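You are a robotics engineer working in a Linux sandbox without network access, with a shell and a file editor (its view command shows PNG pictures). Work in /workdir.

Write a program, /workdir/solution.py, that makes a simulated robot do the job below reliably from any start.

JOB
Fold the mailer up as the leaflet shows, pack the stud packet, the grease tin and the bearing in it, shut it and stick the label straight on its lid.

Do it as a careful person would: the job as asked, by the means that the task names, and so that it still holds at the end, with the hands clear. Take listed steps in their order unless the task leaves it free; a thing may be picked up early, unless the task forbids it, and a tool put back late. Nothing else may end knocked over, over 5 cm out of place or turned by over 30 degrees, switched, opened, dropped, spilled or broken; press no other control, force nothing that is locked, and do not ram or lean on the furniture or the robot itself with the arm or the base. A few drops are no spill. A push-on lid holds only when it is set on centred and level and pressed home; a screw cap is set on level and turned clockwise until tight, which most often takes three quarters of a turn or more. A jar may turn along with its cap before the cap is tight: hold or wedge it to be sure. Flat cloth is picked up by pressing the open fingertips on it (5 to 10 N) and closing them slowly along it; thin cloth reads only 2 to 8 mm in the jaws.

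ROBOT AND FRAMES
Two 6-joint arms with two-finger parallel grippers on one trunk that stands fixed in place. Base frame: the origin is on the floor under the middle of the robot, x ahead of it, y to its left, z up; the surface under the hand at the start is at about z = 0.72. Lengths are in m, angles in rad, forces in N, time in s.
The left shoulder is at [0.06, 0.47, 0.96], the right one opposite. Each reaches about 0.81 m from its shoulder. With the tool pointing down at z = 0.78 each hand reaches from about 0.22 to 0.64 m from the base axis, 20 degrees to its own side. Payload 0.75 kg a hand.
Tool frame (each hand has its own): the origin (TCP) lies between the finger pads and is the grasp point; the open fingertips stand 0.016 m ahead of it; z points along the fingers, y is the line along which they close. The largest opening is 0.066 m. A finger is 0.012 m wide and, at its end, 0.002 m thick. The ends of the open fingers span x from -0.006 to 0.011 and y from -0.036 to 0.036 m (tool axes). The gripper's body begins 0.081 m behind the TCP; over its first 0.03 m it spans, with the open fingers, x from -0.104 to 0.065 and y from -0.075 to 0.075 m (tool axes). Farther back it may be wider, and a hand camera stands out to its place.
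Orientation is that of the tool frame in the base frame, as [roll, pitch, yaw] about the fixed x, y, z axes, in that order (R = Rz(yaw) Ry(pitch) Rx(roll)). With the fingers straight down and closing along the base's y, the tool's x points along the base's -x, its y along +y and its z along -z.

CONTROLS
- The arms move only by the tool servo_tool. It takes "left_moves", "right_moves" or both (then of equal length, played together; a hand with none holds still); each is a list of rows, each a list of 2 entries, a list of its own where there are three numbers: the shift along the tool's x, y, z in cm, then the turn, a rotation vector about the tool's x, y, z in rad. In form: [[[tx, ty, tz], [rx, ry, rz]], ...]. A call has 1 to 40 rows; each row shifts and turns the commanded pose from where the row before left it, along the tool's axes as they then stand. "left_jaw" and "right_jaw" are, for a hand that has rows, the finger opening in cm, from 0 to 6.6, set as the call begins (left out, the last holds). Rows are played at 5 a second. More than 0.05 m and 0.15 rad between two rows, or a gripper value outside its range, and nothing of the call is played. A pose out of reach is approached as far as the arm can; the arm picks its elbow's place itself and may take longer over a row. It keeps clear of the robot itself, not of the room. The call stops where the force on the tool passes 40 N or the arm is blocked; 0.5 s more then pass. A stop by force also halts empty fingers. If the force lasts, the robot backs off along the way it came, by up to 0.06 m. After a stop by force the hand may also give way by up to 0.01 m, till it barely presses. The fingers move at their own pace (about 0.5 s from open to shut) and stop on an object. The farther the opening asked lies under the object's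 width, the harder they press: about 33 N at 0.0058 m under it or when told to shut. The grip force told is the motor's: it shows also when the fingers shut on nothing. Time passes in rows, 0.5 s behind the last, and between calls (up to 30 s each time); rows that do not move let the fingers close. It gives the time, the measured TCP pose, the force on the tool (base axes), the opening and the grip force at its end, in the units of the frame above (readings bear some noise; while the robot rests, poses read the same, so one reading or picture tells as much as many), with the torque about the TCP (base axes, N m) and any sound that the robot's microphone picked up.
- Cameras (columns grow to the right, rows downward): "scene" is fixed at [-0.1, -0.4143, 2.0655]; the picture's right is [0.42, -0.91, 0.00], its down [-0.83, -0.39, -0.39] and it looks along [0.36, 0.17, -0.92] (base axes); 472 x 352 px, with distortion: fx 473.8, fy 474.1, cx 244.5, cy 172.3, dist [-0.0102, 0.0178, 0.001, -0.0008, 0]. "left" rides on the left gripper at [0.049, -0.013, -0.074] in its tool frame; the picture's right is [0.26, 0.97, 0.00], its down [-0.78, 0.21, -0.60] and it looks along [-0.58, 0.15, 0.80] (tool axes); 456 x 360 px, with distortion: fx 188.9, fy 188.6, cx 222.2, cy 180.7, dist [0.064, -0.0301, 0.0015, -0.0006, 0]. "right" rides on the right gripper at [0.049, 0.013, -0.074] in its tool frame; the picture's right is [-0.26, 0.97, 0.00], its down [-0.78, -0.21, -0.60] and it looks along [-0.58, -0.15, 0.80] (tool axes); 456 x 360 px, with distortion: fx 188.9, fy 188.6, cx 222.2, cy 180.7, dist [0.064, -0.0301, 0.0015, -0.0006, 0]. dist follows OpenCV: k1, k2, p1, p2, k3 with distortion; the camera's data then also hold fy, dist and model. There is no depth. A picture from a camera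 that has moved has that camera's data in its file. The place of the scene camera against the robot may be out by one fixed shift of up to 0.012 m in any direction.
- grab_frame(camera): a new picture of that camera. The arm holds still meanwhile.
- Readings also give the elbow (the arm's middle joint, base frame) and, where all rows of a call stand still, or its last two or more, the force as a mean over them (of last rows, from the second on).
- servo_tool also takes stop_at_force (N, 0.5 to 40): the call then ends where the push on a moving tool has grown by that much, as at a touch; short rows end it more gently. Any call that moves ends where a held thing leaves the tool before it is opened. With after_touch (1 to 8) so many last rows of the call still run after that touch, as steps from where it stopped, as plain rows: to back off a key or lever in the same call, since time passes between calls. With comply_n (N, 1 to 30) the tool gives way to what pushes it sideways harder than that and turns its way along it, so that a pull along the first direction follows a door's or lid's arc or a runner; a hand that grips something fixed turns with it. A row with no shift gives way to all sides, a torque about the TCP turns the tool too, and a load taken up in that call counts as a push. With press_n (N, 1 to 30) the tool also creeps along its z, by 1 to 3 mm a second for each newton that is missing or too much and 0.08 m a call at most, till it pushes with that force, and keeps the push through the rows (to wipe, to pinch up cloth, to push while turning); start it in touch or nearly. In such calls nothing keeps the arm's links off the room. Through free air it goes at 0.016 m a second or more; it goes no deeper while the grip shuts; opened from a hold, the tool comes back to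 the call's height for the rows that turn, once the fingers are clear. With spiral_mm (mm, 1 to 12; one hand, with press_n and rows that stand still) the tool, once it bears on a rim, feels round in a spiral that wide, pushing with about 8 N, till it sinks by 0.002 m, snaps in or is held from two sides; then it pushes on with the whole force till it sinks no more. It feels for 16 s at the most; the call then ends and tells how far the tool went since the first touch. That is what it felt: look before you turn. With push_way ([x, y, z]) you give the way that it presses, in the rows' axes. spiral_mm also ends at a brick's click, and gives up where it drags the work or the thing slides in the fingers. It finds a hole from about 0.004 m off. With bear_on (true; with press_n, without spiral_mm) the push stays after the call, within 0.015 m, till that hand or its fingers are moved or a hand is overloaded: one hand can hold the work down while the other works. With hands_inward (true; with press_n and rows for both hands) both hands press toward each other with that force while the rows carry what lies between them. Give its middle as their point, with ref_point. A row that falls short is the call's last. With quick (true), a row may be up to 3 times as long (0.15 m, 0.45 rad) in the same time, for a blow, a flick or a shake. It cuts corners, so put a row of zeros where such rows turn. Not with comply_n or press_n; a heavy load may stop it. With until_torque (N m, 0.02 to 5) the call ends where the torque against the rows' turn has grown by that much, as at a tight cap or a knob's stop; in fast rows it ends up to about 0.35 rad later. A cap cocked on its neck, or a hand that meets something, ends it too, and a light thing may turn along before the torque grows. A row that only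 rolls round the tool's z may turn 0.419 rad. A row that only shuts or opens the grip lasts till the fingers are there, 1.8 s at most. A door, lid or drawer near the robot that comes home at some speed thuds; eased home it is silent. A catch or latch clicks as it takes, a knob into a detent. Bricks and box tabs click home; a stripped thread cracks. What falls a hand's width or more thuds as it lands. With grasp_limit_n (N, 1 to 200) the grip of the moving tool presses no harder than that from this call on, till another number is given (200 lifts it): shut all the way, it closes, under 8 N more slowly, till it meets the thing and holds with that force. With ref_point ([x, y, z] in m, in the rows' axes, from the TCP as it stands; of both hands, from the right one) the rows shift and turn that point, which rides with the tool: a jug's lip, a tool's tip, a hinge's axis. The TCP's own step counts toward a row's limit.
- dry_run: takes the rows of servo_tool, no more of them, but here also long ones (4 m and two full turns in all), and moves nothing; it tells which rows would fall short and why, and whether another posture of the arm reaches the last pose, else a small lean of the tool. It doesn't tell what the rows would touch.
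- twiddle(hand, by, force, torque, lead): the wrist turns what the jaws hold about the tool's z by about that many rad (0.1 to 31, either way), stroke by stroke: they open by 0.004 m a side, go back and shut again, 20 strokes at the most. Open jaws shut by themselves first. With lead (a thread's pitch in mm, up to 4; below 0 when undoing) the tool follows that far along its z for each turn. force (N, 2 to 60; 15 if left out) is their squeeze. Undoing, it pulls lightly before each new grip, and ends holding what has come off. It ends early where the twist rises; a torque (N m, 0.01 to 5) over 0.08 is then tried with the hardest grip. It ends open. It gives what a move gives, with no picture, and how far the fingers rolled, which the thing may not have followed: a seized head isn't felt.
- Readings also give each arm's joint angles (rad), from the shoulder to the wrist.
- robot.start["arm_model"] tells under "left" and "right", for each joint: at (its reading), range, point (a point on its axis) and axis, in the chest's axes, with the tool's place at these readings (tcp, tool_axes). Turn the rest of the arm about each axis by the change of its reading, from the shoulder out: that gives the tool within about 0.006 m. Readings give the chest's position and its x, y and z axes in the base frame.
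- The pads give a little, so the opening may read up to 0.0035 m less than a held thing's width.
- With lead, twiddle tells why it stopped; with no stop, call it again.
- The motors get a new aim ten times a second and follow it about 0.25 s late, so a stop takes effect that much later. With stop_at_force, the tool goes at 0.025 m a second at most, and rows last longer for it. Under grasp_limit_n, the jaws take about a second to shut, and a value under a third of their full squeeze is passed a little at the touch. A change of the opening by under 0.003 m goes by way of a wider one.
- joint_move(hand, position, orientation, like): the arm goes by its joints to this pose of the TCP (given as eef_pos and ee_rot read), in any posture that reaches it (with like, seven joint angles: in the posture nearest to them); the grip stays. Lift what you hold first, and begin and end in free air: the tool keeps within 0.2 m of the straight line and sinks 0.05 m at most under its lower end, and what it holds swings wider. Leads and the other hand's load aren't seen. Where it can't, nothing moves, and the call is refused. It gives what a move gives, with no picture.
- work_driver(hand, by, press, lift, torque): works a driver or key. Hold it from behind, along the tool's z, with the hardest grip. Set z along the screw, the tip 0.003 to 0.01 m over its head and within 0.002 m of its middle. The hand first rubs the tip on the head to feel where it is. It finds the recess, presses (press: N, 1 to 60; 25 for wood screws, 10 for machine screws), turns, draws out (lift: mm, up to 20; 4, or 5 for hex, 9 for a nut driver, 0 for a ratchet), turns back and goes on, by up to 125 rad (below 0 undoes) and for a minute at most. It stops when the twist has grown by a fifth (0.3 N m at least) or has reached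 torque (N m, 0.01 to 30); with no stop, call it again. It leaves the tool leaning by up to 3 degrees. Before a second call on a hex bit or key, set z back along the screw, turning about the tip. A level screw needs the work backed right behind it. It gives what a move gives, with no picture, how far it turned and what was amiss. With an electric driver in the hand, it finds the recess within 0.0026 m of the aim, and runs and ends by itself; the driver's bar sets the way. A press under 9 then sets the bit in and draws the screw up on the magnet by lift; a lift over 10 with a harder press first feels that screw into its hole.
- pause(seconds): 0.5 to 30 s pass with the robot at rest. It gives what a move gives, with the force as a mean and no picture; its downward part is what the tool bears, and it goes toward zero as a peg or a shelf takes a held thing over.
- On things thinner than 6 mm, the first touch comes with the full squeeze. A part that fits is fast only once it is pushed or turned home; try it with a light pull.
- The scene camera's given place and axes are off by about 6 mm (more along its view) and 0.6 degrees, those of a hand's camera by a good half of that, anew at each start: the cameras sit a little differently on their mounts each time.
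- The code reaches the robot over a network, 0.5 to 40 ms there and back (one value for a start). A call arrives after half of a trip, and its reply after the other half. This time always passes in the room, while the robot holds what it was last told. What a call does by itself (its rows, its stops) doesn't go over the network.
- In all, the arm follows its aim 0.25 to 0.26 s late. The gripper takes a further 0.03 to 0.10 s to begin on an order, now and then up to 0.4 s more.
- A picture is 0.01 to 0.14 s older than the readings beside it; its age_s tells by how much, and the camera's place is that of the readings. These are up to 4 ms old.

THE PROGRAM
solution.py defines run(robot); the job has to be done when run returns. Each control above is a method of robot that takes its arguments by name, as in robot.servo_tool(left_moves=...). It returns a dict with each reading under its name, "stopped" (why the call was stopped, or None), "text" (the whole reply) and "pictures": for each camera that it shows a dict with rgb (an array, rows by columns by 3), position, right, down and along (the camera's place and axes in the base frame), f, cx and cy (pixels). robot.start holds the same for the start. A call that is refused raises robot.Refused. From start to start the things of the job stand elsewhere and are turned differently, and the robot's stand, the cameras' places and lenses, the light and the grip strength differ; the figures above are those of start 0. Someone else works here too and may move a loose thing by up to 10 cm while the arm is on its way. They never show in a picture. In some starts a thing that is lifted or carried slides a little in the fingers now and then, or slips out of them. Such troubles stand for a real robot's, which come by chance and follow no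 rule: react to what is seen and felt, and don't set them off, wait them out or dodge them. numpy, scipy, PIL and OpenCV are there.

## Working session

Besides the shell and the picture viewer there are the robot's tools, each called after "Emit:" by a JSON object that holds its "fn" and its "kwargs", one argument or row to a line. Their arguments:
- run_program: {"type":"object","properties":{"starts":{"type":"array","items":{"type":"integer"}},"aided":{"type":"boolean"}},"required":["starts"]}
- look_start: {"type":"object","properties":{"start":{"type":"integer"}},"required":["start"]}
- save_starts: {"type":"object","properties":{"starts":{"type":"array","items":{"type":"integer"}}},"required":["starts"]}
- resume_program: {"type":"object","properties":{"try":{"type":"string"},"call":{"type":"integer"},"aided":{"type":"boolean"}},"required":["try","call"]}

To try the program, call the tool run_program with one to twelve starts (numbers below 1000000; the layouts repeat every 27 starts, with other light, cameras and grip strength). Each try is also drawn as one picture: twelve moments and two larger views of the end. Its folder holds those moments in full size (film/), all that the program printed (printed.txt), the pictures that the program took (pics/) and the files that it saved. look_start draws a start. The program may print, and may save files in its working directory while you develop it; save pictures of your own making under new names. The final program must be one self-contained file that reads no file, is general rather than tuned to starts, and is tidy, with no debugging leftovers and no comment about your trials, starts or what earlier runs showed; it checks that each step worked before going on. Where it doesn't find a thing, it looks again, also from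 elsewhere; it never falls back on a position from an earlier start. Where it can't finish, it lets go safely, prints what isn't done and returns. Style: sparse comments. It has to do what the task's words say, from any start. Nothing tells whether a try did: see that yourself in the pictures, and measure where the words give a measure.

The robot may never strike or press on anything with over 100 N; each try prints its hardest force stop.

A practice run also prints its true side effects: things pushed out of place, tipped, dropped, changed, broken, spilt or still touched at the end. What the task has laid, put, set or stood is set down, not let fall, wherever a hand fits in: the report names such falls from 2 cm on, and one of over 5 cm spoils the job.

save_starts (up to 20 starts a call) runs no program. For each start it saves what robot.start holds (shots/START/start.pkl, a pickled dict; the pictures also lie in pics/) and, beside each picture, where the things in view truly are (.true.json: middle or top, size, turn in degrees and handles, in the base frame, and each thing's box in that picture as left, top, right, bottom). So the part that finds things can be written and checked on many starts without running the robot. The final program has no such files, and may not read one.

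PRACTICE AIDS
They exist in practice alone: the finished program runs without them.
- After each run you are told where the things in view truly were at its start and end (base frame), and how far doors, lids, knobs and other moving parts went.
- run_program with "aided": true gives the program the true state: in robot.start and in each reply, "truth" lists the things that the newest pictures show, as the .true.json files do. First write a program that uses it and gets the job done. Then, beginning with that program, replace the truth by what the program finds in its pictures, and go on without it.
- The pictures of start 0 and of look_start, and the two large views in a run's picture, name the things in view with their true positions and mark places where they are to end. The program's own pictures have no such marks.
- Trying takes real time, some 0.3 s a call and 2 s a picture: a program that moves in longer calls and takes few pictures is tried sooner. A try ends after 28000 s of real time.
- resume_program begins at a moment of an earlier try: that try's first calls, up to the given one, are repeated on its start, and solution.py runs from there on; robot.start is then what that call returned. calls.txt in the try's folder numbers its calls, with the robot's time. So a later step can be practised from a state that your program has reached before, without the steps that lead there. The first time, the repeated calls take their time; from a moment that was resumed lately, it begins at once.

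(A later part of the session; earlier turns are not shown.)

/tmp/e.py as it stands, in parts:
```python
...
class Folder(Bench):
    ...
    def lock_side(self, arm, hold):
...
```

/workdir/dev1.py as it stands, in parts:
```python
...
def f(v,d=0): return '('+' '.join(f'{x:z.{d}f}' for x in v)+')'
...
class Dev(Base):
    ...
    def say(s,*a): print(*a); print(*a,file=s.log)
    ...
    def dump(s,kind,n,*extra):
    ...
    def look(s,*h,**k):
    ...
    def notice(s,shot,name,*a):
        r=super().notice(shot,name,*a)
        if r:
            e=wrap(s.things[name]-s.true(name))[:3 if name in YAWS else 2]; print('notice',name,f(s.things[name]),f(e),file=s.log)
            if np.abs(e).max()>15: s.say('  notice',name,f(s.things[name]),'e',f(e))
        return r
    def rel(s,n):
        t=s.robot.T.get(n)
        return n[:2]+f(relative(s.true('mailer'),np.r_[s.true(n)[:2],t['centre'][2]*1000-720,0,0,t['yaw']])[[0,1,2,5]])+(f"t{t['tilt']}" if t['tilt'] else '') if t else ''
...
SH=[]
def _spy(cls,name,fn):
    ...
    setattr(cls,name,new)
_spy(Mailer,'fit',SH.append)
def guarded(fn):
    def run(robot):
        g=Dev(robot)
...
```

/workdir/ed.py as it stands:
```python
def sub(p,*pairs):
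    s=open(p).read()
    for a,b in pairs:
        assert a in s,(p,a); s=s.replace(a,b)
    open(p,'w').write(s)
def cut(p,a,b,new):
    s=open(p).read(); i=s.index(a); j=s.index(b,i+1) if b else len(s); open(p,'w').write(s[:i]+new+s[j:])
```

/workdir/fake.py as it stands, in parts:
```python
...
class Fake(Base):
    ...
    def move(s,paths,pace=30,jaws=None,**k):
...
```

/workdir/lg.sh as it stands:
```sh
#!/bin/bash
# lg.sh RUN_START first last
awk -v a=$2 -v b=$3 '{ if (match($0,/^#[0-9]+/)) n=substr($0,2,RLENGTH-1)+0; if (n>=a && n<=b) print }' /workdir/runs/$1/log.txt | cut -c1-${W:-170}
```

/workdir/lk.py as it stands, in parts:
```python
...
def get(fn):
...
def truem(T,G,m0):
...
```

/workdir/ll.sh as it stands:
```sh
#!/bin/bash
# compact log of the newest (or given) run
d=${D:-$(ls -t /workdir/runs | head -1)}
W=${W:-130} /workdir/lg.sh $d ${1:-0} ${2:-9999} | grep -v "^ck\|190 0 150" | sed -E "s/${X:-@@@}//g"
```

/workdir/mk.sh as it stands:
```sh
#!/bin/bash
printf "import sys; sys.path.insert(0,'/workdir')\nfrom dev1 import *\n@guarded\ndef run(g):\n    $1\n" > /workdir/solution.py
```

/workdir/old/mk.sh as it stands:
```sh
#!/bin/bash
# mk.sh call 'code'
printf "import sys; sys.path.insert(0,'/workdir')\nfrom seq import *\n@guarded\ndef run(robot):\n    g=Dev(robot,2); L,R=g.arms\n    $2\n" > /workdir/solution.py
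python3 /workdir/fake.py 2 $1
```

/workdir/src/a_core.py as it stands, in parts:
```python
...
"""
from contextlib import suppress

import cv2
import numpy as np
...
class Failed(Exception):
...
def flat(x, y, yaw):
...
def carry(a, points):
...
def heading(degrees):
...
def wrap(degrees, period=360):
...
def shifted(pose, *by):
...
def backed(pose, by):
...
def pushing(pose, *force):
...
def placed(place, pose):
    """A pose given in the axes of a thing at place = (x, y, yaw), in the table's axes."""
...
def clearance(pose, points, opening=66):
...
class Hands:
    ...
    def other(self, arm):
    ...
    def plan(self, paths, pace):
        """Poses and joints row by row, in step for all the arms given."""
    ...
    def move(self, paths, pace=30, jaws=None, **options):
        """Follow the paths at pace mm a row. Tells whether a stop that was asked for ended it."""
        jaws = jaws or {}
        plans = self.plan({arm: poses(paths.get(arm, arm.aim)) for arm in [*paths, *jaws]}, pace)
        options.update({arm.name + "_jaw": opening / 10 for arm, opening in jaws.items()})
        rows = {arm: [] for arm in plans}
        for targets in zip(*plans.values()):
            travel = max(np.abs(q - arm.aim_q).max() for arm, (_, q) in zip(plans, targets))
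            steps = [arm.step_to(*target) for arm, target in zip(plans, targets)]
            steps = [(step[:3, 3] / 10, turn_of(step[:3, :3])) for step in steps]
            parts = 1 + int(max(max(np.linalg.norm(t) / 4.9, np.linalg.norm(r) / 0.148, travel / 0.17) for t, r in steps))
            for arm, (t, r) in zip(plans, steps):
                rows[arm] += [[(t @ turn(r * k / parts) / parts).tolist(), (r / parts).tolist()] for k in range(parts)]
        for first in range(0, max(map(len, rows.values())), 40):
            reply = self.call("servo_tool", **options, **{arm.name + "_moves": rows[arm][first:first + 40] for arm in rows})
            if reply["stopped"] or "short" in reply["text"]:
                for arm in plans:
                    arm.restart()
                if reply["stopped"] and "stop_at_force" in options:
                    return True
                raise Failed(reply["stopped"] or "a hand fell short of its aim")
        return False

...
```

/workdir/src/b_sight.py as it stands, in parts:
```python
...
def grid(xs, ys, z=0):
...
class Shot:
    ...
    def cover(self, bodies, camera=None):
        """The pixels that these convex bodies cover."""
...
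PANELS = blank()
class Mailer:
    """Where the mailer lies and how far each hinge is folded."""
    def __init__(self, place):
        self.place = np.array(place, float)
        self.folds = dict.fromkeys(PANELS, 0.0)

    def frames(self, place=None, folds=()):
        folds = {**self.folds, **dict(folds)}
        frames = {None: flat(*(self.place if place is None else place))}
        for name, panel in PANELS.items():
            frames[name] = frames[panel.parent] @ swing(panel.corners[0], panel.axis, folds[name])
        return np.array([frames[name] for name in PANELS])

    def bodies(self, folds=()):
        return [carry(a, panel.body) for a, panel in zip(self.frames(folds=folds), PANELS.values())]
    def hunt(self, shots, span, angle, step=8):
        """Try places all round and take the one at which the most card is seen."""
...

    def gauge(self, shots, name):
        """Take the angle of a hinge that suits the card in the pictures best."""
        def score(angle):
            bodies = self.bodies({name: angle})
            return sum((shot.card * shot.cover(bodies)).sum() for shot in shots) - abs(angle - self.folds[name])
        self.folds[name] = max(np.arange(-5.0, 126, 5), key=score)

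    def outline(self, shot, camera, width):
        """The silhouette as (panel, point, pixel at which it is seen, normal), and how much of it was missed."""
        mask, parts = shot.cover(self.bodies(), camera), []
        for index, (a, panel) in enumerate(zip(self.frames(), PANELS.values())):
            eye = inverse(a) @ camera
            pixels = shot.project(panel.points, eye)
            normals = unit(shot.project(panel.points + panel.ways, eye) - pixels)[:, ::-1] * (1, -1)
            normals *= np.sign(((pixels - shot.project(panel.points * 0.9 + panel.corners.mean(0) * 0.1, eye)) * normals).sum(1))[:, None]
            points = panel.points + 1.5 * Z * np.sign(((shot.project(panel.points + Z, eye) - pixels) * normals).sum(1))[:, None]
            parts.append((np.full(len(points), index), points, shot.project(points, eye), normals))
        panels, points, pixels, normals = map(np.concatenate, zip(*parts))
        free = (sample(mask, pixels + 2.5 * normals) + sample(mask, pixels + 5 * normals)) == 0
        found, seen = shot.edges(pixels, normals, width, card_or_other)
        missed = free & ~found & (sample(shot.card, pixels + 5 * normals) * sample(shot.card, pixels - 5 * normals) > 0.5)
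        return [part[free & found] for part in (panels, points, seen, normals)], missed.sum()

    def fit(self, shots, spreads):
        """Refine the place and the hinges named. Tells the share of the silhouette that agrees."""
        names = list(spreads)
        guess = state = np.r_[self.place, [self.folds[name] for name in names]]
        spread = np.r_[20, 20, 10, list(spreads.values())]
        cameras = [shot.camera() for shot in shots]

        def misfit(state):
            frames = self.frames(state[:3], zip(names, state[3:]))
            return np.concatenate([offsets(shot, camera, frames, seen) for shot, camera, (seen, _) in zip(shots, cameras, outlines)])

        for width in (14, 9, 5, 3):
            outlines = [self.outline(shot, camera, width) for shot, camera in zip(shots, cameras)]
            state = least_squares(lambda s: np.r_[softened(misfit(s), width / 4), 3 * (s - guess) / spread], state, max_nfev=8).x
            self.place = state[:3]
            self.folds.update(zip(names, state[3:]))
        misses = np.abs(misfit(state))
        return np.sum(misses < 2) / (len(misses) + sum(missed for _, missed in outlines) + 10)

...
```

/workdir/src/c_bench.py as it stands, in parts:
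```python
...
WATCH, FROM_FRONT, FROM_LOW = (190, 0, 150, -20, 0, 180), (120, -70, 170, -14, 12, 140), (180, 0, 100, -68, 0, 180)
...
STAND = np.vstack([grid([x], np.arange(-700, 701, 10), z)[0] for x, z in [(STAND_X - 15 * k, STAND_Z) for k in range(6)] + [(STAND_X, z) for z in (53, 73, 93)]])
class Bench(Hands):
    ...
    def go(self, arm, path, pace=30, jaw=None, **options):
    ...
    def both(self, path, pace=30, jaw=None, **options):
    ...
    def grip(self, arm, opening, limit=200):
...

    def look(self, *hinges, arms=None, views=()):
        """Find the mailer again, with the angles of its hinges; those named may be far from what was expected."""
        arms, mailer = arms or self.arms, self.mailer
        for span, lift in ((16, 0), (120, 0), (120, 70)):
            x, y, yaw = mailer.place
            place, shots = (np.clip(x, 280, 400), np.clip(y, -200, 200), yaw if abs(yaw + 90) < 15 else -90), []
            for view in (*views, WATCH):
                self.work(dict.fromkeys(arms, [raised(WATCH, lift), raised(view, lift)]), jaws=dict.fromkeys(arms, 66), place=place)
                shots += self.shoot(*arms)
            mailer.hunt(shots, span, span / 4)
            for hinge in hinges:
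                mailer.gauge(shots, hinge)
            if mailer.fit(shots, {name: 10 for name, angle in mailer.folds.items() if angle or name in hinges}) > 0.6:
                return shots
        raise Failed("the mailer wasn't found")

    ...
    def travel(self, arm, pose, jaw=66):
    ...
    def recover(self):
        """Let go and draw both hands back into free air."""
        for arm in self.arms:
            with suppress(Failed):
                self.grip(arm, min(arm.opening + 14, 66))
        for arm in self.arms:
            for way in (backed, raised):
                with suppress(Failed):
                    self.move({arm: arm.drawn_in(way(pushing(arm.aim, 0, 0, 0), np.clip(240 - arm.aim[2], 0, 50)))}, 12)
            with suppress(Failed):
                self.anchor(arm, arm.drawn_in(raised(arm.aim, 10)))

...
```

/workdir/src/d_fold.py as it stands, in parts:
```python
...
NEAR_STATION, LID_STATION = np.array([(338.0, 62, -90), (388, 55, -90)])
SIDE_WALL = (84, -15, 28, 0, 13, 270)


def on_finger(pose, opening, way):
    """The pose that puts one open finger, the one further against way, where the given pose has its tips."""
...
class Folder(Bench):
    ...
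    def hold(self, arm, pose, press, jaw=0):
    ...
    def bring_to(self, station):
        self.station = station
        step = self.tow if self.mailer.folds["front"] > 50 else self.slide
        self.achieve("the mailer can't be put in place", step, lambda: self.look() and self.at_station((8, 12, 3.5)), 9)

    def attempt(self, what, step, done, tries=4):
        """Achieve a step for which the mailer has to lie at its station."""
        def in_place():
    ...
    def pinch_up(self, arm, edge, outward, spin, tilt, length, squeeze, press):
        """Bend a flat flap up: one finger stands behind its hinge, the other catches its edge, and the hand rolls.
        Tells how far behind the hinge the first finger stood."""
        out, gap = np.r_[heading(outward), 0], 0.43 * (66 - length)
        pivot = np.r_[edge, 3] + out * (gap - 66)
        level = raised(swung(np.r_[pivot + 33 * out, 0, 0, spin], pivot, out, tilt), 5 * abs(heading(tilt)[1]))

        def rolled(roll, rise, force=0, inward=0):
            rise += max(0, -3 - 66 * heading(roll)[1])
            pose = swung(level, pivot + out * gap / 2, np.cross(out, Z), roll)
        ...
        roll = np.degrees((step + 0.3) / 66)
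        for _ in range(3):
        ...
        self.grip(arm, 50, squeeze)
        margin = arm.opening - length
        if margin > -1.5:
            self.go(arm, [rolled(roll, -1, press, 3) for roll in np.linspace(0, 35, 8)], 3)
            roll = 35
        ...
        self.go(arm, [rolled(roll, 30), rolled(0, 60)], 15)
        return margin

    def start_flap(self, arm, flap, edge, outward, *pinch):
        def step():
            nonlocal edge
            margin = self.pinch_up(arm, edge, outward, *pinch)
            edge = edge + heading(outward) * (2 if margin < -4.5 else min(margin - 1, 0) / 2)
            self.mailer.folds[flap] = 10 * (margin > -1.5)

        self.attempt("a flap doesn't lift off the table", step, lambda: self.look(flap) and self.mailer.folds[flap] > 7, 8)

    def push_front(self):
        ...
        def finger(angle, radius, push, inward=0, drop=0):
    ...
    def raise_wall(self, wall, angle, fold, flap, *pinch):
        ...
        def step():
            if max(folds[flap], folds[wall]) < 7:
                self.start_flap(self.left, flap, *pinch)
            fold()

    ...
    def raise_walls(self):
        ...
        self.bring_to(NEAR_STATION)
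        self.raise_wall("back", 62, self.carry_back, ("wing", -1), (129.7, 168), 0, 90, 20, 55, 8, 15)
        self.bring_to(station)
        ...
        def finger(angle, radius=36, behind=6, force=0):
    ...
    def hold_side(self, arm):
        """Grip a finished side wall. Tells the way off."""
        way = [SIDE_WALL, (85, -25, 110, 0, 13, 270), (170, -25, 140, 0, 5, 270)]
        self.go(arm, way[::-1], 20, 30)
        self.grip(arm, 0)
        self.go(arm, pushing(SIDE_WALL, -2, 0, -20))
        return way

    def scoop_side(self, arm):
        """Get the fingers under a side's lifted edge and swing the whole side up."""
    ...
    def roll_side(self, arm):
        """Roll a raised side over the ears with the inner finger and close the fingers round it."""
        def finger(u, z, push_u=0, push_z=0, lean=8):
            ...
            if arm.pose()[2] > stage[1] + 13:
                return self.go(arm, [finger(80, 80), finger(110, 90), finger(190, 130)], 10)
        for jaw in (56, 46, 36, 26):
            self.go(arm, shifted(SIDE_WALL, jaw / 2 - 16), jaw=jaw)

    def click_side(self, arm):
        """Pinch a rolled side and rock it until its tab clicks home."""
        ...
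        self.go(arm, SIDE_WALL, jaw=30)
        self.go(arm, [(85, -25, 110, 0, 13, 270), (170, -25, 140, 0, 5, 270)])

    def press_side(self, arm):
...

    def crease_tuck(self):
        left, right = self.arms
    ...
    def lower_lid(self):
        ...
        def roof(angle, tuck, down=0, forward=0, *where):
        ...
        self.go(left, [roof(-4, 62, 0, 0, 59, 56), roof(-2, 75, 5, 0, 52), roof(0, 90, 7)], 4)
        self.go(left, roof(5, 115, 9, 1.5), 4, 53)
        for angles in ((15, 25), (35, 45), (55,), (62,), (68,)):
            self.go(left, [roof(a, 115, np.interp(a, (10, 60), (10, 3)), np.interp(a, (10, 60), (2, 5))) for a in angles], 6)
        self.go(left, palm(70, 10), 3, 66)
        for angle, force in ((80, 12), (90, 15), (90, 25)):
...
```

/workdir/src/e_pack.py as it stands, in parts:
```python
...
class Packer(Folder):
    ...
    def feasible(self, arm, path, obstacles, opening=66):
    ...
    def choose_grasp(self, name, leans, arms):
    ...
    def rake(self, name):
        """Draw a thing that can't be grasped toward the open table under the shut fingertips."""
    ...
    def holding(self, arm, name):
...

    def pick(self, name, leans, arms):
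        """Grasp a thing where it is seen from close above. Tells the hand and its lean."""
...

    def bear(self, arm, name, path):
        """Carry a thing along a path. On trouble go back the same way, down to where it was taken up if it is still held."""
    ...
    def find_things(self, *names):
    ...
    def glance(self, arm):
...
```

View /workdir/v/a.png

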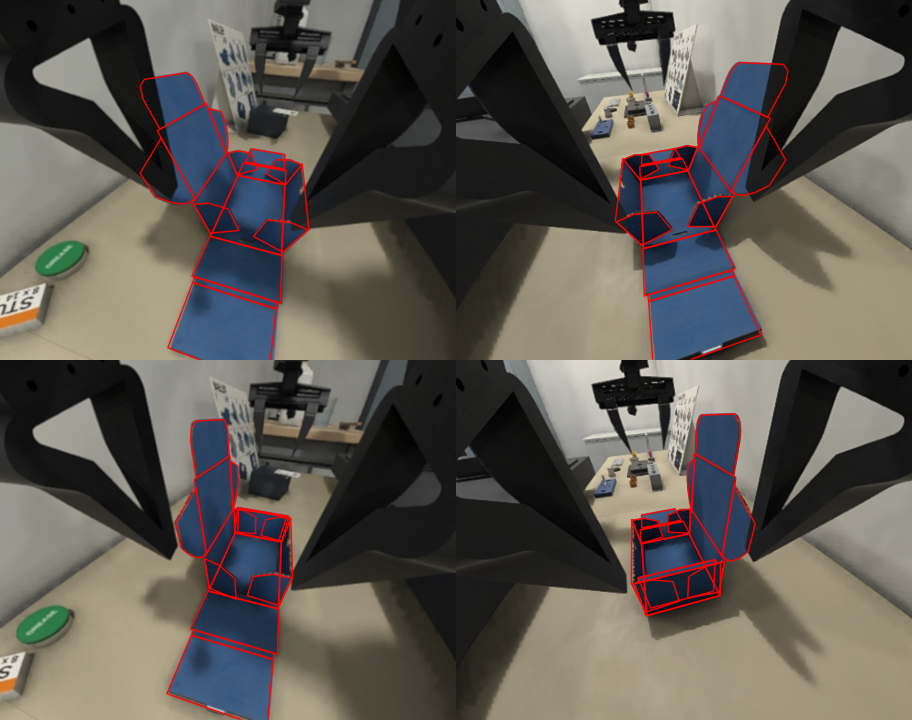

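```bash
cd /workdir && python3 - <<'P'
from ed import *
p='src/d_fold.py'
sub(p,("(129.7, 168), 0, 90, 20, 55, 8, 15)","(128, 168), 0, 90, 20, 51, 8, 15)"),
("Tells how far behind the hinge the first finger stood.","Tells how much farther out the fingers should have stood."),
("""        margin = arm.opening - length
        if margin > -1.5:
""","""        margin = arm.opening - max(length - 1.5, 54)
        correction = 2 if arm.opening < 51 else min(margin - 2.5, 0) / 2
        if margin > 0:
"""),("        return margin\n","        return correction\n"),
("""            margin = self.pinch_up(arm, edge, outward, *pinch)
            edge = edge + heading(outward) * (2 if margin < -4.5 else min(margin - 1, 0) / 2)
            self.mailer.folds[flap] = 10 * (margin > -1.5)

        self.attempt("a flap doesn't lift off the table", step, lambda: self.look(flap) and self.mailer.folds[flap] > 7, 8)
""","""            edge = edge + heading(outward) * self.pinch_up(arm, edge, outward, *pinch)
            self.mailer.folds[flap] = 10

        if not self.mailer.lifted(flap):
            self.attempt("a flap doesn't lift off the table", step, lambda: self.look(flap) and self.mailer.lifted(flap), 8)
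"""),
("""            if max(folds[flap], folds[wall]) < 7:
                self.start_flap(self.left, flap, *pinch)
""","""            self.start_flap(self.left, flap, *pinch)
"""))
sub(p,("    def crease_tuck(self):","""    def lock_side(self, arm, hold):
        hinges = outer, _, inner = [(name, arm.side) for name in ("outer", "top", "inner")]
        folds, holder, clicks = self.mailer.folds, self.other(arm), self.clicks

        def step():
            self.start_flap(arm, inner, (215, -22), 0, 270, 0, 59, 9, 15)
            way_off = hold(holder)
            if folds[outer] < 20:
                self.scoop_side(arm)
                self.look(outer, arms=[arm])
            if folds[outer] > 80:
                self.go(arm, OFF_SIDE_WALL[::-1], 20, 30)
            if folds[outer] > 80 or folds[outer] > 20 and self.roll_side(arm):
                self.click_side(arm)
                if self.clicks == clicks:
                    self.press_side(arm)
            self.go(holder, way_off[0], jaw=holder.opening + 14)
            self.go(holder, way_off[1:])

        def locked():
            self.look(among=[dict(zip(hinges, angles)) for angles in SIDE_STATES], views=[FROM_FRONT])
            return folds[outer] > 80 and self.clicks > clicks

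        self.attempt(f"the {arm.name} side wall hasn't locked", step, locked, 5)
        self.mailer.fix({name: 88 for name in hinges + [("front ear", arm.side), ("back ear", arm.side)]})

    def crease_tuck(self):"""),
("SIDE_WALL = (84, -15, 28, 0, 13, 270)\n","""SIDE_WALL = (84, -15, 28, 0, 13, 270)
OFF_SIDE_WALL = [SIDE_WALL, (85, -25, 110, 0, 13, 270), (170, -25, 140, 0, 5, 270)]
SIDE_STATES = [(90, 87, 93), (0, 0, 0), *product((0, 15, 30, 50), (0, 38), (12, 40, 70))]
"""),
("""        way = [SIDE_WALL, (85, -25, 110, 0, 13, 270), (170, -25, 140, 0, 5, 270)]
        self.go(arm, way[::-1], 20, 30)
        self.grip(arm, 0)
        self.go(arm, pushing(SIDE_WALL, -2, 0, -20))
        return way
""","""        self.go(arm, OFF_SIDE_WALL[::-1], 20, 30)
        self.grip(arm, 0)
        self.go(arm, pushing(SIDE_WALL, -2, 0, -20))
        self.look(arms=[self.other(arm)])
        return OFF_SIDE_WALL
"""),
("""        self.go(arm, [(85, -25, 110, 0, 13, 270), (170, -25, 140, 0, 5, 270)])
""","""        self.go(arm, OFF_SIDE_WALL)
"""),
("""                return self.go(arm, [finger(80, 80), finger(110, 90), finger(190, 130)], 10)
""","""                self.go(arm, [finger(80, 85), finger(110, 95), finger(190, 130)], 10)
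                return False
"""),
("""            self.go(arm, shifted(SIDE_WALL, jaw / 2 - 16), jaw=jaw)
""","""            self.go(arm, shifted(SIDE_WALL, jaw / 2 - 16), jaw=jaw)
        return True
"""),("close the fingers round it.","close the fingers round it. Tells whether it went in."))
sub('src/a_core.py',("from contextlib import suppress\n","from contextlib import suppress\nfrom itertools import product\n"),("opening / 10 for arm","min(opening, 66) / 10 for arm"))
cut('src/b_sight.py','    def gauge','    def outline(','''    def gauge(self, shots, options):
        """Of these sets of hinge angles, take the one that suits the card in the pictures best."""
        def score(folds):
            bodies = self.bodies(folds)
            return sum((shot.card * shot.cover(bodies)).sum() for shot in shots) - sum(abs(folds[name] - self.folds[name]) for name in folds)
        self.folds.update(max(options, key=score))

''')
sub('src/b_sight.py',("""        self.folds = dict.fromkeys(PANELS, 0.0)
""","""        self.folds = dict.fromkeys(PANELS, 0.0)
        self.fixed = set()

    def fix(self, folds):
        self.folds.update(folds)
        self.fixed |= set(folds)

    def lifted(self, name):
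        return dict(zip(PANELS, self.bodies()))[name][:, 2].max() > 9.5
"""))
sub('src/c_bench.py',("def look(self, *hinges, arms=None, views=()):","def look(self, *hinges, among=({},), arms=None, views=()):"),
("""            for hinge in hinges:
                mailer.gauge(shots, hinge)
            if mailer.fit(shots, {name: 10 for name, angle in mailer.folds.items() if angle or name in hinges}) > 0.6:
""","""            mailer.gauge(shots, among)
            for hinge in hinges:
                mailer.gauge(shots, [{hinge: angle} for angle in range(-5, 126, 5)])
            if mailer.fit(shots, [name for name, angle in mailer.folds.items() if (angle or name in hinges) and name not in mailer.fixed]) > 0.6:
"""),("min(arm.opening + 14, 66)","arm.opening + 14"))
sub('src/b_sight.py',("def fit(self, shots, spreads):","def fit(self, shots, names):"),("        names = list(spreads)\n",""),("list(spreads.values())]","[10] * len(names)]"))
sub('dev1.py',("SH=[]\n","SH=[]; Mailer.fixed=frozenset()\n"))
P
cat > /tmp/q.py <<'P'
import sys; sys.path.insert(0,'/workdir')
from lk import *
for run,n,side in (('1',381,1),('1',389,1),('21',289,1),('21',297,1),('21',345,1),('21',353,1),('21',392,1),('7',292,1),('25',328,1),('25',389,-1),('8',339,-1),('7',380,-1)):
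    S,T,new,G,m,h=get(f'/workdir/runs/063_start{run}/look_{n:04d}.pkl'); H=[(k,side) for k in ('outer','top','inner')]
    t=time.time(); tm=truem(T,G,m)
    m.folds.update(zip(H,(29,0,15)))
    for span in (16,120):
        m.hunt(S,span,span/4); m.gauge(S,[dict(zip(H,a)) for a in SIDE_STATES]); g=[m.folds[k] for k in H]
        r=m.fit(S,[k for k,a in m.folds.items() if a])
        if r>.6: break
    print(run,n,len(S),span,f([tm.folds[k] for k in H]),g,f([m.folds[k] for k in H]),round(r,2),f(m.place-tm.place),round(time.time()-t,1))
P
python3 /tmp/q.py
```

```text
1 381 2 16 (51 38 14) [50, 38, 40] (50 28 31) 0.96 (0 0 -1) 0.3
1 389 4 16 (51 38 14) [50, 38, 40] (53 27 30) 0.97 (0 -1 -1) 0.5
21 289 2 16 (51 39 14) [50, 0, 70] (52 0 58) 0.96 (0 -1 -1) 0.3
21 297 4 16 (51 39 14) [50, 38, 12] (52 40 16) 0.96 (0 -1 -1) 0.4
21 345 2 16 (50 4 14) [50, 38, 12] (51 34 8) 0.93 (0 -1 -1) 0.3
21 353 4 16 (50 4 14) [50, 0, 40] (38 0 47) 0.92 (0 -1 0) 0.5
21 392 2 16 (52 37 69) [90, 87, 93] (77 85 94) 0.89 (0 0 0) 0.3
7 292 2 16 (90 81 98) [30, 38, 70] (29 48 80) 0.82 (1 -1 0) 0.3
25 328 2 16 (90 74 105) [90, 87, 93] (92 87 93) 0.92 (0 -1 0) 0.3
25 389 2 16 (90 74 105) [90, 87, 93] (94 87 93) 0.96 (-1 0 0) 0.3
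8 339 2 16 (-1 5 11) [0, 0, 12] (0 0 22) 0.94 (0 0 0) 0.3
7 380 2 16 (90 81 98) [90, 87, 93] (92 87 93) 0.94 (1 0 1) 0.3
```

```bash
cd /workdir && python3 - <<'P'
from ed import *
p='src/d_fold.py'
sub(p,("""            self.look(among=[dict(zip(hinges, angles)) for angles in SIDE_STATES], views=[FROM_FRONT])
            return""","""            self.look()
            if folds[outer] < 85 or self.clicks == clicks:
                self.look(among=[dict(zip(hinges, angles)) for angles in SIDE_STATES], views=[FROM_FRONT])
            return"""),
("""                self.click_side(arm)
""","""                folds.update(zip(hinges, SIDE_STATES[0]))
                self.click_side(arm)
"""))
P
cat > /tmp/q.py <<'P'
import sys; sys.path.insert(0,'/workdir')
from fake import *
g=Fake(0); m=g.mailer; R=g.right
m.folds.update({k:88 for k in PANELS if k not in ('base','lid','tuck')})
for place in ((388,55,-90),(374,35,-96),(374,75,-84)):
  m.place=np.array(place,float); g.both(WATCH)
  pts=np.vstack([carry(a,p.points) for l in range(0,91,10) for a,p in zip(m.frames(folds={'lid':l,'tuck':min(62+l*5,115) if l<70 else 90}),PANELS.values())]+[carry(flat(*m.place),grid(range(-85,86,3),[-53],z)[:,0]) for z in range(0,62,3)])
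  for pose in [(50,-60,4,-35,20,270),(50,-60,4,-25,25,270),(45,-62,4,-40,28,180),(45,-62,4,-30,28,180),(45,-62,4,-50,28,160),(45,-62,4,-25,26,200),(40,-62,4,-20,26,225),(45,-62,4,-55,28,150)]:
    P=placed(m.place,pose)
    try: q=np.array([q for _,q in g.plan({R:[placed(m.place,shifted(pose,70,-30,70)),P]},30)[R]])
    except Failed as e: print(pose,e); continue
    print(pose,'q4',f(np.degrees([q[:,4].min(),*q[-1,3:]])),f((clearance(P,STAND,0),clearance(P,pts,0),clearance(P,pts[pts[:,2]>64],0))))
P
python3 /tmp/q.py
```

```text
(50, -60, 4, -35, 20, 270) the right hand can't reach [316. -79.  89.  16.  32. 162.]
(50, -60, 4, -25, 25, 270) q4 (10 -76 12 -42) (-5 -5 3)
(45, -62, 4, -40, 28, 180) the right hand can't reach [327. -85.  99.  19.  33.  90.]
(45, -62, 4, -30, 28, 180) the right hand can't reach [314. -75.  89.  22.  28.  90.]
(45, -62, 4, -50, 28, 160) the right hand can't reach [308. -69.  84.  24.  46.  72.]
(45, -62, 4, -25, 26, 200) q4 (11 -76 13 28) (18 -6 5)
(40, -62, 4, -20, 26, 225) q4 (18 -54 20 -19) (3 -7 2)
(45, -62, 4, -55, 28, 150) the right hand can't reach [326.  10.   4.  28.  55.  60.]
(50, -60, 4, -35, 20, 270) the right hand can't reach [ 299. -101.   99.   16.   28.  144.]
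(50, -60, 4, -25, 25, 270) q4 (14 -81 17 -29) (-10 -5 3)
(45, -62, 4, -40, 28, 180) the right hand can't reach [298. -98.  99.  22.  31.  84.]
(45, -62, 4, -30, 28, 180) q4 (11 -107 19 87) (4 -1 9)
(45, -62, 4, -50, 28, 160) the right hand can't reach [ 312. -112.  112.   18.   33.   74.]
(45, -62, 4, -25, 26, 200) q4 (15 -79 18 39) (7 -6 5)
(40, -62, 4, -20, 26, 225) q4 (20 -59 23 -6) (-6 -7 2)
(45, -62, 4, -55, 28, 150) the right hand can't reach [298. -98.  99.  23.  41.  64.]
(50, -60, 4, -35, 20, 270) the right hand can't reach [316. -66.  89.  13.  33. 168.]
(50, -60, 4, -25, 25, 270) the right hand can't reach [310. -62.  84.  19.  26. 174.]
(45, -62, 4, -40, 28, 180) the right hand can't reach [311. -60.  87.  19.  39.  96.]
(45, -62, 4, -30, 28, 180) the right hand can't reach [314. -62.  89.  19.  30.  96.]
(45, -62, 4, -50, 28, 160) the right hand can't reach [307. -57.  84.  20.  49.  78.]
(45, -62, 4, -25, 26, 200) q4 (9 -73 10 20) (16 -6 5)
(40, -62, 4, -20, 26, 225) q4 (16 -50 17 -28) (-4 -7 2)
(45, -62, 4, -55, 28, 150) q4 (18 167 42 -172) (21 -3 26)
```

```bash
cd /workdir && python3 - <<'P'
from ed import *
p='src/d_fold.py'
sub(p,("""        self.go(left, roof(5, 115, 9, 1.5), 4, 53)
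        for angles in ((15, 25), (35, 45), (55,), (62,), (68,)):
            self.go(left, [roof(a, 115, np.interp(a, (10, 60), (10, 3)), np.interp(a, (10, 60), (2, 5))) for a in angles], 6)
""","""        self.go(left, [roof(14, 90, 7, 1), roof(27, 90, 7, 1)], 6)
        for angle in (33, 45, 55, 62, 68):
            self.go(left, roof(angle, 115, np.interp(angle, (30, 60), (7, 3)), np.interp(angle, (30, 60), (3, 5))), 6, 53)
"""))
P
./mk.sh "g.load('063_start7',243); g.lock_side(g.right,g.hold_ears); g.press_side(g.right); g.lock_side(g.left,g.hold_side); g.press_side(g.left); g.look()"
```

```text
(no output)
```

Emit:
{"fn": "resume_program", "kwargs": {
  "try": "063_start7",
  "call": 243,
  "aided": true
}}

```text
start 7: the program ran to its end; ended at 671 s after 123 calls; force stops 0; side effects: none; picture: runs/067_start7/film.png
truly, at the start (base frame, m): mailer middle [0.261, -0.042, 0.721], turned -78.0 degrees; stud packet middle [0.451, 0.242, 0.728], turned 135.0 degrees; mailer inside top [0.265, -0.041, 0.723], turned -78.0 degrees; grease tin middle [0.336, 0.195, 0.728], turned -89.0 degrees; bearing middle [0.57, 0.168, 0.728], turned -55.0 degrees; label middle [0.351, -0.337, 0.795], turned -102.0 degrees; mailer right outer wall middle [0.286, -0.158, 0.721], turned to -0.0 degrees (shut 90.0, open 0.0); mailer right back ear middle [0.362, -0.13, 0.721], turned to 0.0 degrees (shut 90.0, open 0.0); mailer right wall top middle [0.293, -0.192, 0.721], turned to -0.0 degrees (shut 90.0, open 0.0); mailer right inner wall middle [0.3, -0.224, 0.721], turned to -0.0 degrees (shut 90.0, open 0.0); mailer left lid wing middle [0.399, 0.089, 0.721], turned to 0.0 degrees (shut 90.0, open 0.0); mailer left back ear middle [0.317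, 0.08, 0.721], turned to 0.0 degrees (shut 90.0, open 0.0); mailer back wall middle [0.341, -0.025, 0.721], turned to -0.0 degrees (shut 90.0, open 0.0); mailer left inner wall middle [0.222, 0.14, 0.721], turned to -0.0 degrees (shut 90.0, open 0.0); mailer right front ear middle [0.205, -0.164, 0.721], turned to -0.0 degrees (shut 90.0, open 0.0); mailer right lid wing middle [0.441, -0.105, 0.721], turned to 0.0 degrees (shut 90.0, open 0.0)
truly, at the end (base frame, m): mailer middle [0.38, 0.08, 0.721], turned -89.0 degrees; stud packet middle [0.587, 0.31, 0.728], turned 38.0 degrees; mailer inside top [0.384, 0.08, 0.723], turned -89.0 degrees; grease tin middle [0.586, 0.246, 0.728], turned -87.0 degrees; label middle [0.351, -0.337, 0.795], turned -102.0 degrees; mailer right lid wing middle [0.444, -0.019, 0.832], turned to 1.2 degrees (shut 90.0, open 0.0); mailer left lid wing middle [0.441, 0.18, 0.832], turned to 2.5 degrees (shut 90.0, open 0.0); mailer right wall top middle [0.381, -0.006, 0.783], turned to 87.7 degrees (shut 90.0, open 0.0); mailer left wall top middle [0.379, 0.164, 0.782], turned to 90.1 degrees (shut 90.0, open 0.0); mailer right outer wall middle [0.381, -0.009, 0.752], turned to 89.5 degrees (shut 90.0, open 0.0); mailer right inner wall middle [0.381, -0.002, 0.753], turned to 91.6 degrees (shut 90.0, open 0.0); mailer right back ear middle [0.413, -0.005, 0.753], turned to 89.4 degrees (shut 90.0, open 0.0); mailer right front ear middle [0.349, -0.006, 0.753], turned to 89.4 degrees (shut 90.0, open 0.0); mailer left outer wall middle [0.379, 0.168, 0.752], turned to 90.3 degrees (shut 90.0, open 0.0); mailer left inner wall middle [0.379, 0.161, 0.753], turned to 89.2 degrees (shut 90.0, open 0.0); mailer left back ear middle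 [0.411, 0.165, 0.753], turned to 89.8 degrees (shut 90.0, open 0.0)
truly, parts that move: mailer right outer wall turns from 90 (shut) to 0 (open) degrees: -0 at the start, -0.1 to 90.4 on the way, 89.5 at the end; mailer right back ear turns from 90 (shut) to 0 (open) degrees: 0 at the start, 0 to 90.5 on the way, 89.4 at the end; mailer right wall top turns from 90 (shut) to 0 (open) degrees: -0 at the start, -0.4 to 97.8 on the way, 87.7 at the end; mailer right inner wall turns from 90 (shut) to 0 (open) degrees: -0 at the start, -0 to 109.9 on the way, 91.6 at the end; mailer left lid wing turns from 90 (shut) to 0 (open) degrees: 0 at the start, -2.7 to 2.6 on the way, 2.5 at the end; mailer left back ear turns from 90 (shut) to 0 (open) degrees: 0 at the start, 0 to 95.4 on the way, 89.8 at the end; mailer back wall turns from 90 (shut) to 0 (open) degrees: -0 at the start, -0 to 88.8 on the way, 83.6 at the end; mailer left inner wall turns from 90 (shut) to 0 (open) degrees: -0 at the start, -0 to 112.9 on the way, 89.2 at the end
```

```bash
cd /workdir && X='F\([^)]*\) ' ./ll.sh | grep -E "=|look|click|!|REC|EXC"
```

```text
#244 R(185 -22 10) e(-1 0 1) M(-1 -1 0) lbe=90 lfe=90 llw=-3 rbe=83 rfe=89 gr(586 246 8 -87) st(587 310 8 38) 
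#252 R(176 -22 20) e(0 1 -1) o56 M(-3 -1 1) fw=69 rfe=94 riw=35 rwt=3 
#253 R(179 -22 21) e(-2 2 0) M(-6 -4 2) riw=12 rwt=-0 
#254 R(185 -22 63) e(-1 0 -2) M(-6 -4 2) rfe=89 
look#258 t499 (0.96) (378 76 -88) e(1 0 0) riw 12 lfe 90/96
#259 L(-70 3 75) e(2 0 2) M(0 -1 0) bw=64 
#261 L(-70 3 55) e(2 -2 2) o49 M(0 -1 0) bw=74 fw=72 
look#264 t507 (0.94) (378 77 -88) e(1 0 0) bw 74
#265 L(-70 3 50) e(2 -3 4) o32 M(0 -1 0) bw=83 fw=80 
look#268 t510 (0.93) (378 78 -88) e(1 1 0) fw 80 bw 83
#269 L(-70 4 48) e(3 -4 3) o23 M(1 -1 0) bw=88 fw=85 
look#272 t513 (0.92) (378 78 -88) e(1 1 0) fw 85 bw 88
#275 R(114 -5 112) e(-4 0 1) o50 M(1 -1 0) lbe=92 lfe=92 riw=28 rwt=10 
#276 R(225 -5 60) e(-2 0 -3) o50 M(1 -1 0) riw=15 rwt=1 
look#279 t527 (0.90) (379 78 -88) e(2 1 0) row 29?
#281 R(99 -14 103) e(-4 -2 2) M(1 -2 -1) riw=26 row=90 rwt=9 
#282 R(105 -15 66) e(-1 -5 -10) M(1 -1 -1) rbe=89 riw=31 row=85 rwt=85 
#283 R(103 -15 58) e(1 -5 -11) M(1 -1 -1) riw=50 row=89 rwt=97 
#284 R(103 -15 45) e(2 -3 -7) M(1 -1 -1) riw=63 
#286 R(96 -15 28) e(-5 0 2) o56 M(5 -1 0) lbe=86 lfe=87 riw=52 rwt=94 
#287 R(91 -15 28) e(-5 -1 2) o46 M(5 -1 0) riw=54 rwt=92 
#289 R(81 -15 28) e(-2 0 2) o25 M(3 0 0) rbe=90 rfe=91 riw=56 row=90 rwt=97 
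#290 R(80 -15 28) e(-1 2 2) o19 M(0 2 0) lbe=90 lfe=90 riw=69 rwt=92 
#291 R(82 -15 28) e(1 2 3) o10 M(0 2 0) riw=110 rwt=70 
#292 R(85 -15 28) e(0 2 2) o9 M(0 2 0) riw=100 rwt=81 click
#293 R(85 -15 28) e(-5 -1 1) o11 M(-5 1 -2) lbe=95 lfe=96 riw=98 rwt=83 
#296 L(-70 0 54) e(-1 -1 1) o37 M(-6 -1 -2) bw=83 fw=82 lbe=91 lfe=92 llw=3 
#297 L(-170 -20 100) e(2 1 3) o37 M(-6 -1 -2) lfe=90 
look#301 t562 (0.93) (379 83 -89) e(1 0 1) row 90 rwt 83/87 riw 96/93 llw 3
#305 R(72 0 62) e(-4 -3 3) o20 M(-2 0 -1) riw=94 rwt=85 
#314 L(-176 -22 20) e(-1 -1 -2) o52 M(1 -1 -1) lfe=96 liw=8 
#315 L(-179 -22 21) e(0 0 1) M(5 1 0) lfe=92 
#316 L(-185 -22 63) e(0 3 4) M(5 1 0) lfe=90 
look#320 t598 (0.93) (380 78 -89) e(0 0 0) liw 8
#321 R(84 -15 28) e(-3 1 2) o30 M(0 0 0) fw=84 
look#326 t607 (0.93) (382 82 -88) e(1 0 1)
#331 L(-114 -5 112) e(1 0 3) o50 M(0 -1 -1) liw=22 low=66 lwt=9 
#332 L(-225 -5 60) e(0 1 3) o50 M(0 -1 -1) liw=12 low=30 lwt=1 
look#335 t623 (0.90) (383 84 -89) e(2 1 0) low 31? liw 12/16
#337 L(-99 -14 103) e(2 -2 3) M(1 -2 0) liw=21 low=90 lwt=9 
#338 L(-105 -15 66) e(2 -3 -1) M(1 -2 0) liw=26 lwt=60 
#339 L(-103 -15 58) e(-3 -3 -2) M(1 -2 0) lbe=89 liw=41 low=88 lwt=88 
#340 L(-103 -15 45) e(-3 -3 -1) M(1 -2 0) liw=66 lwt=91 
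#341 L(-105 -15 28) e(0 0 4) M(1 -2 0) liw=74 
#342 L(-96 -15 28) e(1 -1 4) o56 M(-3 -3 -1) liw=63 lwt=88 rwt=87 
#343 L(-91 -15 28) e(2 -1 5) o46 M(-3 -3 -1) liw=61 
#345 L(-81 -15 28) e(0 -1 4) o25 M(-3 -3 -1) liw=66 low=90 
#346 L(-80 -15 28) e(-2 1 4) o17 M(-2 -2 -1) lbe=92 lfe=92 liw=79 lwt=85 
#347 L(-82 -15 28) e(-4 1 5) o10 M(-2 -2 -1) lbe=90 lfe=90 liw=113 lwt=67 
#348 L(-85 -15 28) e(-2 0 4) o9 M(-2 -3 0) liw=98 lwt=82 click
#349 L(-85 -15 28) e(-3 0 4) o11 M(-2 -3 0) liw=94 lwt=87 
#350 L(-84 -15 28) e(0 1 3) o30 M(-2 -3 0) riw=92 
look#357 t658 (0.92) (379 82 -89) e(0 0 0) lbe 89/94 low 90 lwt 86 liw 93
#359 L(-72 0 62) e(0 -3 4) o20 M(0 0 0) liw=90 lwt=89 
#360 L(-72 0 62) e(0 -3 3) o20 M(0 0 0) lfe=91 
#361 L(-72 0 62) e(0 -2 3) o20 M(0 0 0) liw=89 
look#366 t670 (0.92) (379 82 -89) e(0 0 0) lfe 88?
```

```bash
cd /workdir && python3 - <<'P'
from ed import *
sub('src/d_fold.py',("""                if self.clicks == clicks:
                    self.press_side(arm)
""","""                self.press_side(arm)
"""),("""        for jaw in (56, 46, 36, 26):
""","""        for jaw in (66, 56, 46, 36, 26):
"""))
cut('src/e_pack.py','    def pick(','    def bear(','''    def close_in(self, arm, name, grasp):
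        """Bring the open fingers down round a thing, looking on the way. Tells whether it has stayed in its place."""
        self.travel(arm, backed(grasp, 90))
        for distance in (24, 0, 0):
            before, seen = self.things[name], name in self.glance(arm)
            grasp = np.r_[self.things[name][:2], grasp[2:]]
            if not seen or np.abs(wrap(self.things[name] - before)).max() > 9 or not self.feasible(arm, grasp, STAND):
                self.move({arm: backed(arm.aim, max(85 - arm.aim[2], 0))}, 15)
                if not seen:
                    self.find_things(name)
                return False
            self.move({arm: backed(grasp, distance)}, 15)
        return True

    def pick(self, name, leans, arms):
        """Grasp a thing. Tells the hand and its lean."""
        for _ in range(7):
            choice = self.choose_grasp(name, leans, arms)
            if not choice:
                self.rake(name)
                continue
            arm, lean, grasp = choice
            if self.close_in(arm, name, grasp):
                self.grip(arm, 0)
                if not self.holding(arm, name):
                    raise Failed(f"the {name} isn't in the fingers")
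                return arm, lean
        raise Failed(f"the {name} isn't where it was seen")

''')
sub('dev1.py',("print('notice',name,f(s.things[name]),f(e),file=s.log)","print('notice',name,f(s.things[name]),f(e),f(SC[-1:],2),file=s.log)"),
("_spy(Mailer,'fit',SH.append)\n","_spy(Mailer,'fit',SH.append)\nimport c_bench; SC=[]; _spy(c_bench,'spot',lambda r:SC.append(r[0]))\n"),
("    def rel(s,n):","""    def glance(s,arm):
        r=super().glance(arm)
        if arm.aim[2]<50: s.dump('low',1,s.things,arm.aim)
        return r
    def close_in(s,arm,n,g):
        r=super().close_in(arm,n,g)
        if not r: s.say(f'  again#{s.robot.n}',n,f(s.things[n]))
        return r
    def rel(s,n):"""))
P
./mk.sh "g.load('063_start7',513); g.shut()"
```

```text
(no output)
```

Emit:
{"fn": "resume_program", "kwargs": {
  "try": "063_start7",
  "call": 513,
  "aided": true
}}

```text
start 7: the program ran to its end; ended at 1183 s after 142 calls; force stops 3, the hardest at 45 N; side effects: none; picture: runs/068_start7/film.png
truly, at the start (base frame, m): mailer middle [0.261, -0.042, 0.721], turned -78.0 degrees; stud packet middle [0.451, 0.242, 0.728], turned 135.0 degrees; mailer inside top [0.265, -0.041, 0.723], turned -78.0 degrees; grease tin middle [0.336, 0.195, 0.728], turned -89.0 degrees; bearing middle [0.57, 0.168, 0.728], turned -55.0 degrees; label middle [0.351, -0.337, 0.795], turned -102.0 degrees; mailer right outer wall middle [0.286, -0.158, 0.721], turned to -0.0 degrees (shut 90.0, open 0.0); mailer right back ear middle [0.362, -0.13, 0.721], turned to 0.0 degrees (shut 90.0, open 0.0); mailer right wall top middle [0.293, -0.192, 0.721], turned to -0.0 degrees (shut 90.0, open 0.0); mailer right inner wall middle [0.3, -0.224, 0.721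], turned to -0.0 degrees (shut 90.0, open 0.0); mailer left lid wing middle [0.399, 0.089, 0.721], turned to 0.0 degrees (shut 90.0, open 0.0); mailer left back ear middle [0.317, 0.08, 0.721], turned to 0.0 degrees (shut 90.0, open 0.0); mailer back wall middle [0.341, -0.025, 0.721], turned to -0.0 degrees (shut 90.0, open 0.0); mailer left inner wall middle [0.222, 0.14, 0.721], turned to -0.0 degrees (shut 90.0, open 0.0); mailer right front ear middle [0.205, -0.164, 0.721], turned to -0.0 degrees (shut 90.0, open 0.0); mailer right lid wing middle [0.441, -0.105, 0.721], turned to 0.0 degrees (shut 90.0, open 0.0)
truly, at the end (base frame, m): mailer middle [0.362, 0.05, 0.721], turned -94.0 degrees; stud packet middle [0.371, 0.083, 0.731], turned 0.0 degrees; mailer inside top [0.366, 0.05, 0.723], turned -94.0 degrees; grease tin middle [0.388, 0.024, 0.731], turned -150.0 degrees; bearing middle [0.345, 0.027, 0.731], turned -106.0 degrees; label middle [0.351, -0.337, 0.795], turned -102.0 degrees; mailer right lid wing middle [0.379, -0.027, 0.829], turned to 93.2 degrees (shut 90.0, open 0.0); mailer left lid wing middle [0.389, 0.124, 0.829], turned to 94.7 degrees (shut 90.0, open 0.0); mailer left wall top middle [0.368, 0.135, 0.783], turned to 78.5 degrees (shut 90.0, open 0.0); mailer right wall top middle [0.357, -0.035, 0.783], turned to 81.1 degrees (shut 90.0, open 0.0); mailer left outer wall middle [0.368, 0.138, 0.752], turned to 89.7 degrees (shut 90.0, open 0.0); mailer right outer wall middle [0.357, -0.038, 0.752], turned to 89.6 degrees (shut 90.0, open 0.0); mailer left inner wall middle [0.368, 0.131, 0.754], turned to 100.7 degrees (shut 90.0, open 0.0); mailer right inner wall middle [0.357, -0.031, 0.754], turned to 98.2 degrees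 (shut 90.0, open 0.0); mailer left front ear middle [0.337, 0.137, 0.752], turned to 89.4 degrees (shut 90.0, open 0.0); mailer right front ear middle [0.326, -0.033, 0.752], turned to 89.4 degrees (shut 90.0, open 0.0)
truly, parts that move: mailer right outer wall turns from 90 (shut) to 0 (open) degrees: -0 at the start, -0.1 to 90.5 on the way, 89.6 at the end; mailer right back ear turns from 90 (shut) to 0 (open) degrees: 0 at the start, 0 to 91.9 on the way, 89.5 at the end; mailer right wall top turns from 90 (shut) to 0 (open) degrees: -0 at the start, -0.3 to 92.2 on the way, 81.1 at the end; mailer right inner wall turns from 90 (shut) to 0 (open) degrees: -0 at the start, -0 to 111.1 on the way, 98.2 at the end; mailer left lid wing turns from 90 (shut) to 0 (open) degrees: 0 at the start, -2.9 to 172 on the way, 94.7 at the end; mailer left back ear turns from 90 (shut) to 0 (open) degrees: 0 at the start, 0 to 92.8 on the way, 89.5 at the end; mailer back wall turns from 90 (shut) to 0 (open) degrees: -0 at the start, -0 to 91.3 on the way, 91.1 at the end; mailer left inner wall turns from 90 (shut) to 0 (open) degrees: -0 at the start, -0 to 113 on the way, 100.7 at the end
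```

```bash
cd /workdir && ./ll.sh | head -40
```

```text
#514 L(-8 71 169) e(3 -2 3) F(-2 -7 2) M(0 0 0) bw=83 lbe=89 liw=99 llw=95 lwt=80 rlw=94 row=90 rwt=82 tf=61 gr(410 24 11 -144) be
#515 L(-8 41 138) e(-1 0 -5) F(3 6 0) M(0 0 0) bw=87 low=90 l=6 tf=94 
#516 L(-8 8 124) e(-4 6 -2) F(3 6 0) M(0 -1 0) bw=91 fw=87 l=15 tf=105 
#517 L(-8 6 114) e(-4 5 0) F(1 4 2) o51 M(0 -9 1) l=13 tf=130 gr(397 25 11 -142) be(352 26 11 -103) st(368 77 11 3) 
#518 L(-8 -4 103) e(-3 3 0) F(1 4 0) o54 M(-1 -23 -1) l=4 tf=122 gr(385 25 11 -144) be(340 27 11 -104) st(357 78 11 2) 
#519 L(-8 -10 93) e(-3 3 4) F(-2 -4 2) o53 M(-3 -38 -4) l=-1 tf=92 gr(367 25 11 -149) be(324 30 11 -107) st(345 80 11 -1) 
  !#519 stopped in row 3 (left hand): the held thing left the tool; the commanded pose is now the measured one
RECOVER#519 Failed('stopped in row 3 (left hand): the held thing left the tool; the commanded pose is now the measured one') ['in_
#520 L(-11 -7 96) e(1 2 2) F(-1 -2 -2) M(-3 -38 -4) tf=87 
#521 R(190 1 150) e(-5 0 2) F(2 -3 -1) M(-3 -38 -4) 
#522 L(-49 -7 129) e(2 7 8) F(3 2 -2) M(-3 -38 -4) lfe=89 tf=69 
#523 L(-49 -7 179) e(0 6 7) F(0 0 -4) M(-3 -38 -4) rbe=90 tf=62 
#524 M(-3 -38 -4) 
#525 R(207 1 197) e(-1 0 3) F(1 0 -3) M(-3 -38 -4) 
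#526 R(207 1 240) e(0 2 3) F(1 1 -2) M(-3 -38 -4) 
#527 M(-3 -38 -4) 
#528 L(-180 0 100) e(0 0 -2) F(0 -4 2) R(180 0 100) e(1 0 -2) F(0 1 1) M(-3 -38 -4) 
#529 L(-180 0 100) e(0 1 -2) F(0 -3 3) R(180 0 100) e(1 0 -2) F(0 0 2) M(-3 -38 -4) 
look#535 t1006 (0.85) (343 54 -94) e(0 0 0) bw 90? l -1 rfe 89/74 rwt 82/65 lfe 89/82
#536 L(-26 -53 45) e(0 1 0) F(-3 -3 1) o30 M(0 0 0) 
#537 L(-26 -53 45) e(0 1 0) F(-4 -3 1) o3 M(0 1 0) 
#538 L(-26 -53 46) e(0 -2 0) F(-5 -4 1) o2 M(0 -3 -1) fw=89 gr(410 26 11 -146) be(367 29 12 -104) st(385 80 12 3) 
#539 L(-26 -53 46) e(-1 -1 0) F(-3 -3 0) o31 M(0 -3 -1) 
#540 L(-146 -73 125) e(0 1 1) F(4 2 -1) o31 M(0 -3 -1) 
look#544 t1021 (0.92) (385 54 -91) e(0 0 0) tf 56? rfe 73? rwt 82/65 lfe 90/81
#545 L(-8 71 169) e(2 -3 -2) F(-2 -6 2) M(0 0 0) tf=57 
#546 L(-8 41 138) e(-1 -3 -9) F(3 6 0) M(0 0 0) l=8 tf=101 
#547 L(-8 8 124) e(-5 6 -5) F(3 5 1) M(0 -2 1) l=14 tf=110 
#548 L(-8 6 114) e(-5 4 -6) F(1 4 -2) o52 M(-1 -14 1) l=5 tf=132 gr(399 28 11 -145) be(356 29 11 -103) st(372 81 11 4) 
#549 L(-8 -4 103) e(-4 4 -2) F(0 2 -2) o60 M(-1 -21 -2) tf=119 gr(392 27 11 -148) be(349 30 11 -105) st(367 82 11 1) 
#550 L(-8 -10 93) e(-3 5 1) F(0 3 4) o53 M(-2 -31 -3) l=4 tf=91 gr(377 29 11 -151) be(334 33 11 -105) st(359 83 11 -1) 
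#551 L(-8 -13 85) e(-3 7 5) F(-3 2 8) o53 M(-2 -31 -3) l=9 tf=93 
#552 L(-8 -15 78) e(0 7 9) F(-1 -1 16) o53 M(2 -28 -3) l=16 gr(379 25 11 -151) be(336 29 11 -106) 
#553 L(-8 -21 89) e(2 8 10) F(-2 -3 19) M(-1 -32 -8) l=4 tf=82 gr(373 26 11 -155) be(331 33 11 -110) 
#554 L(-8 -23 81) e(3 11 18) F(-3 0 29) M(-1 -32 -8)t1 
#555 L(-8 -24 73) e(4 14 25) F(-5 -1 37) M(-1 -32 -8)t4 l=9 gr(374 26 13 -155)t4 be(332 33 15 -110)t4 st(361 82 14 -6)t4 
#556 L(-8 -24 73) e(4 14 27) F(-1 -2 3) M(-1 -32 -8) l=3 tf=84 gr(373 26 11 -155) be(331 33 11 -110) st(360 82 11 -6) 
  !#556 stopped in row 1 (left hand): the force on the tool passed its limit at 42 N (the readings are from after the stop); the c
RECOVER#556 Failed('stopped in row 1 (left hand): the force on the tool passed its limit at 42 N (the readings are from after the 
#557 L(-4 -10 100) e(0 0 1) F(-1 -1 -1) M(-1 -32 -8) tf=81 
```

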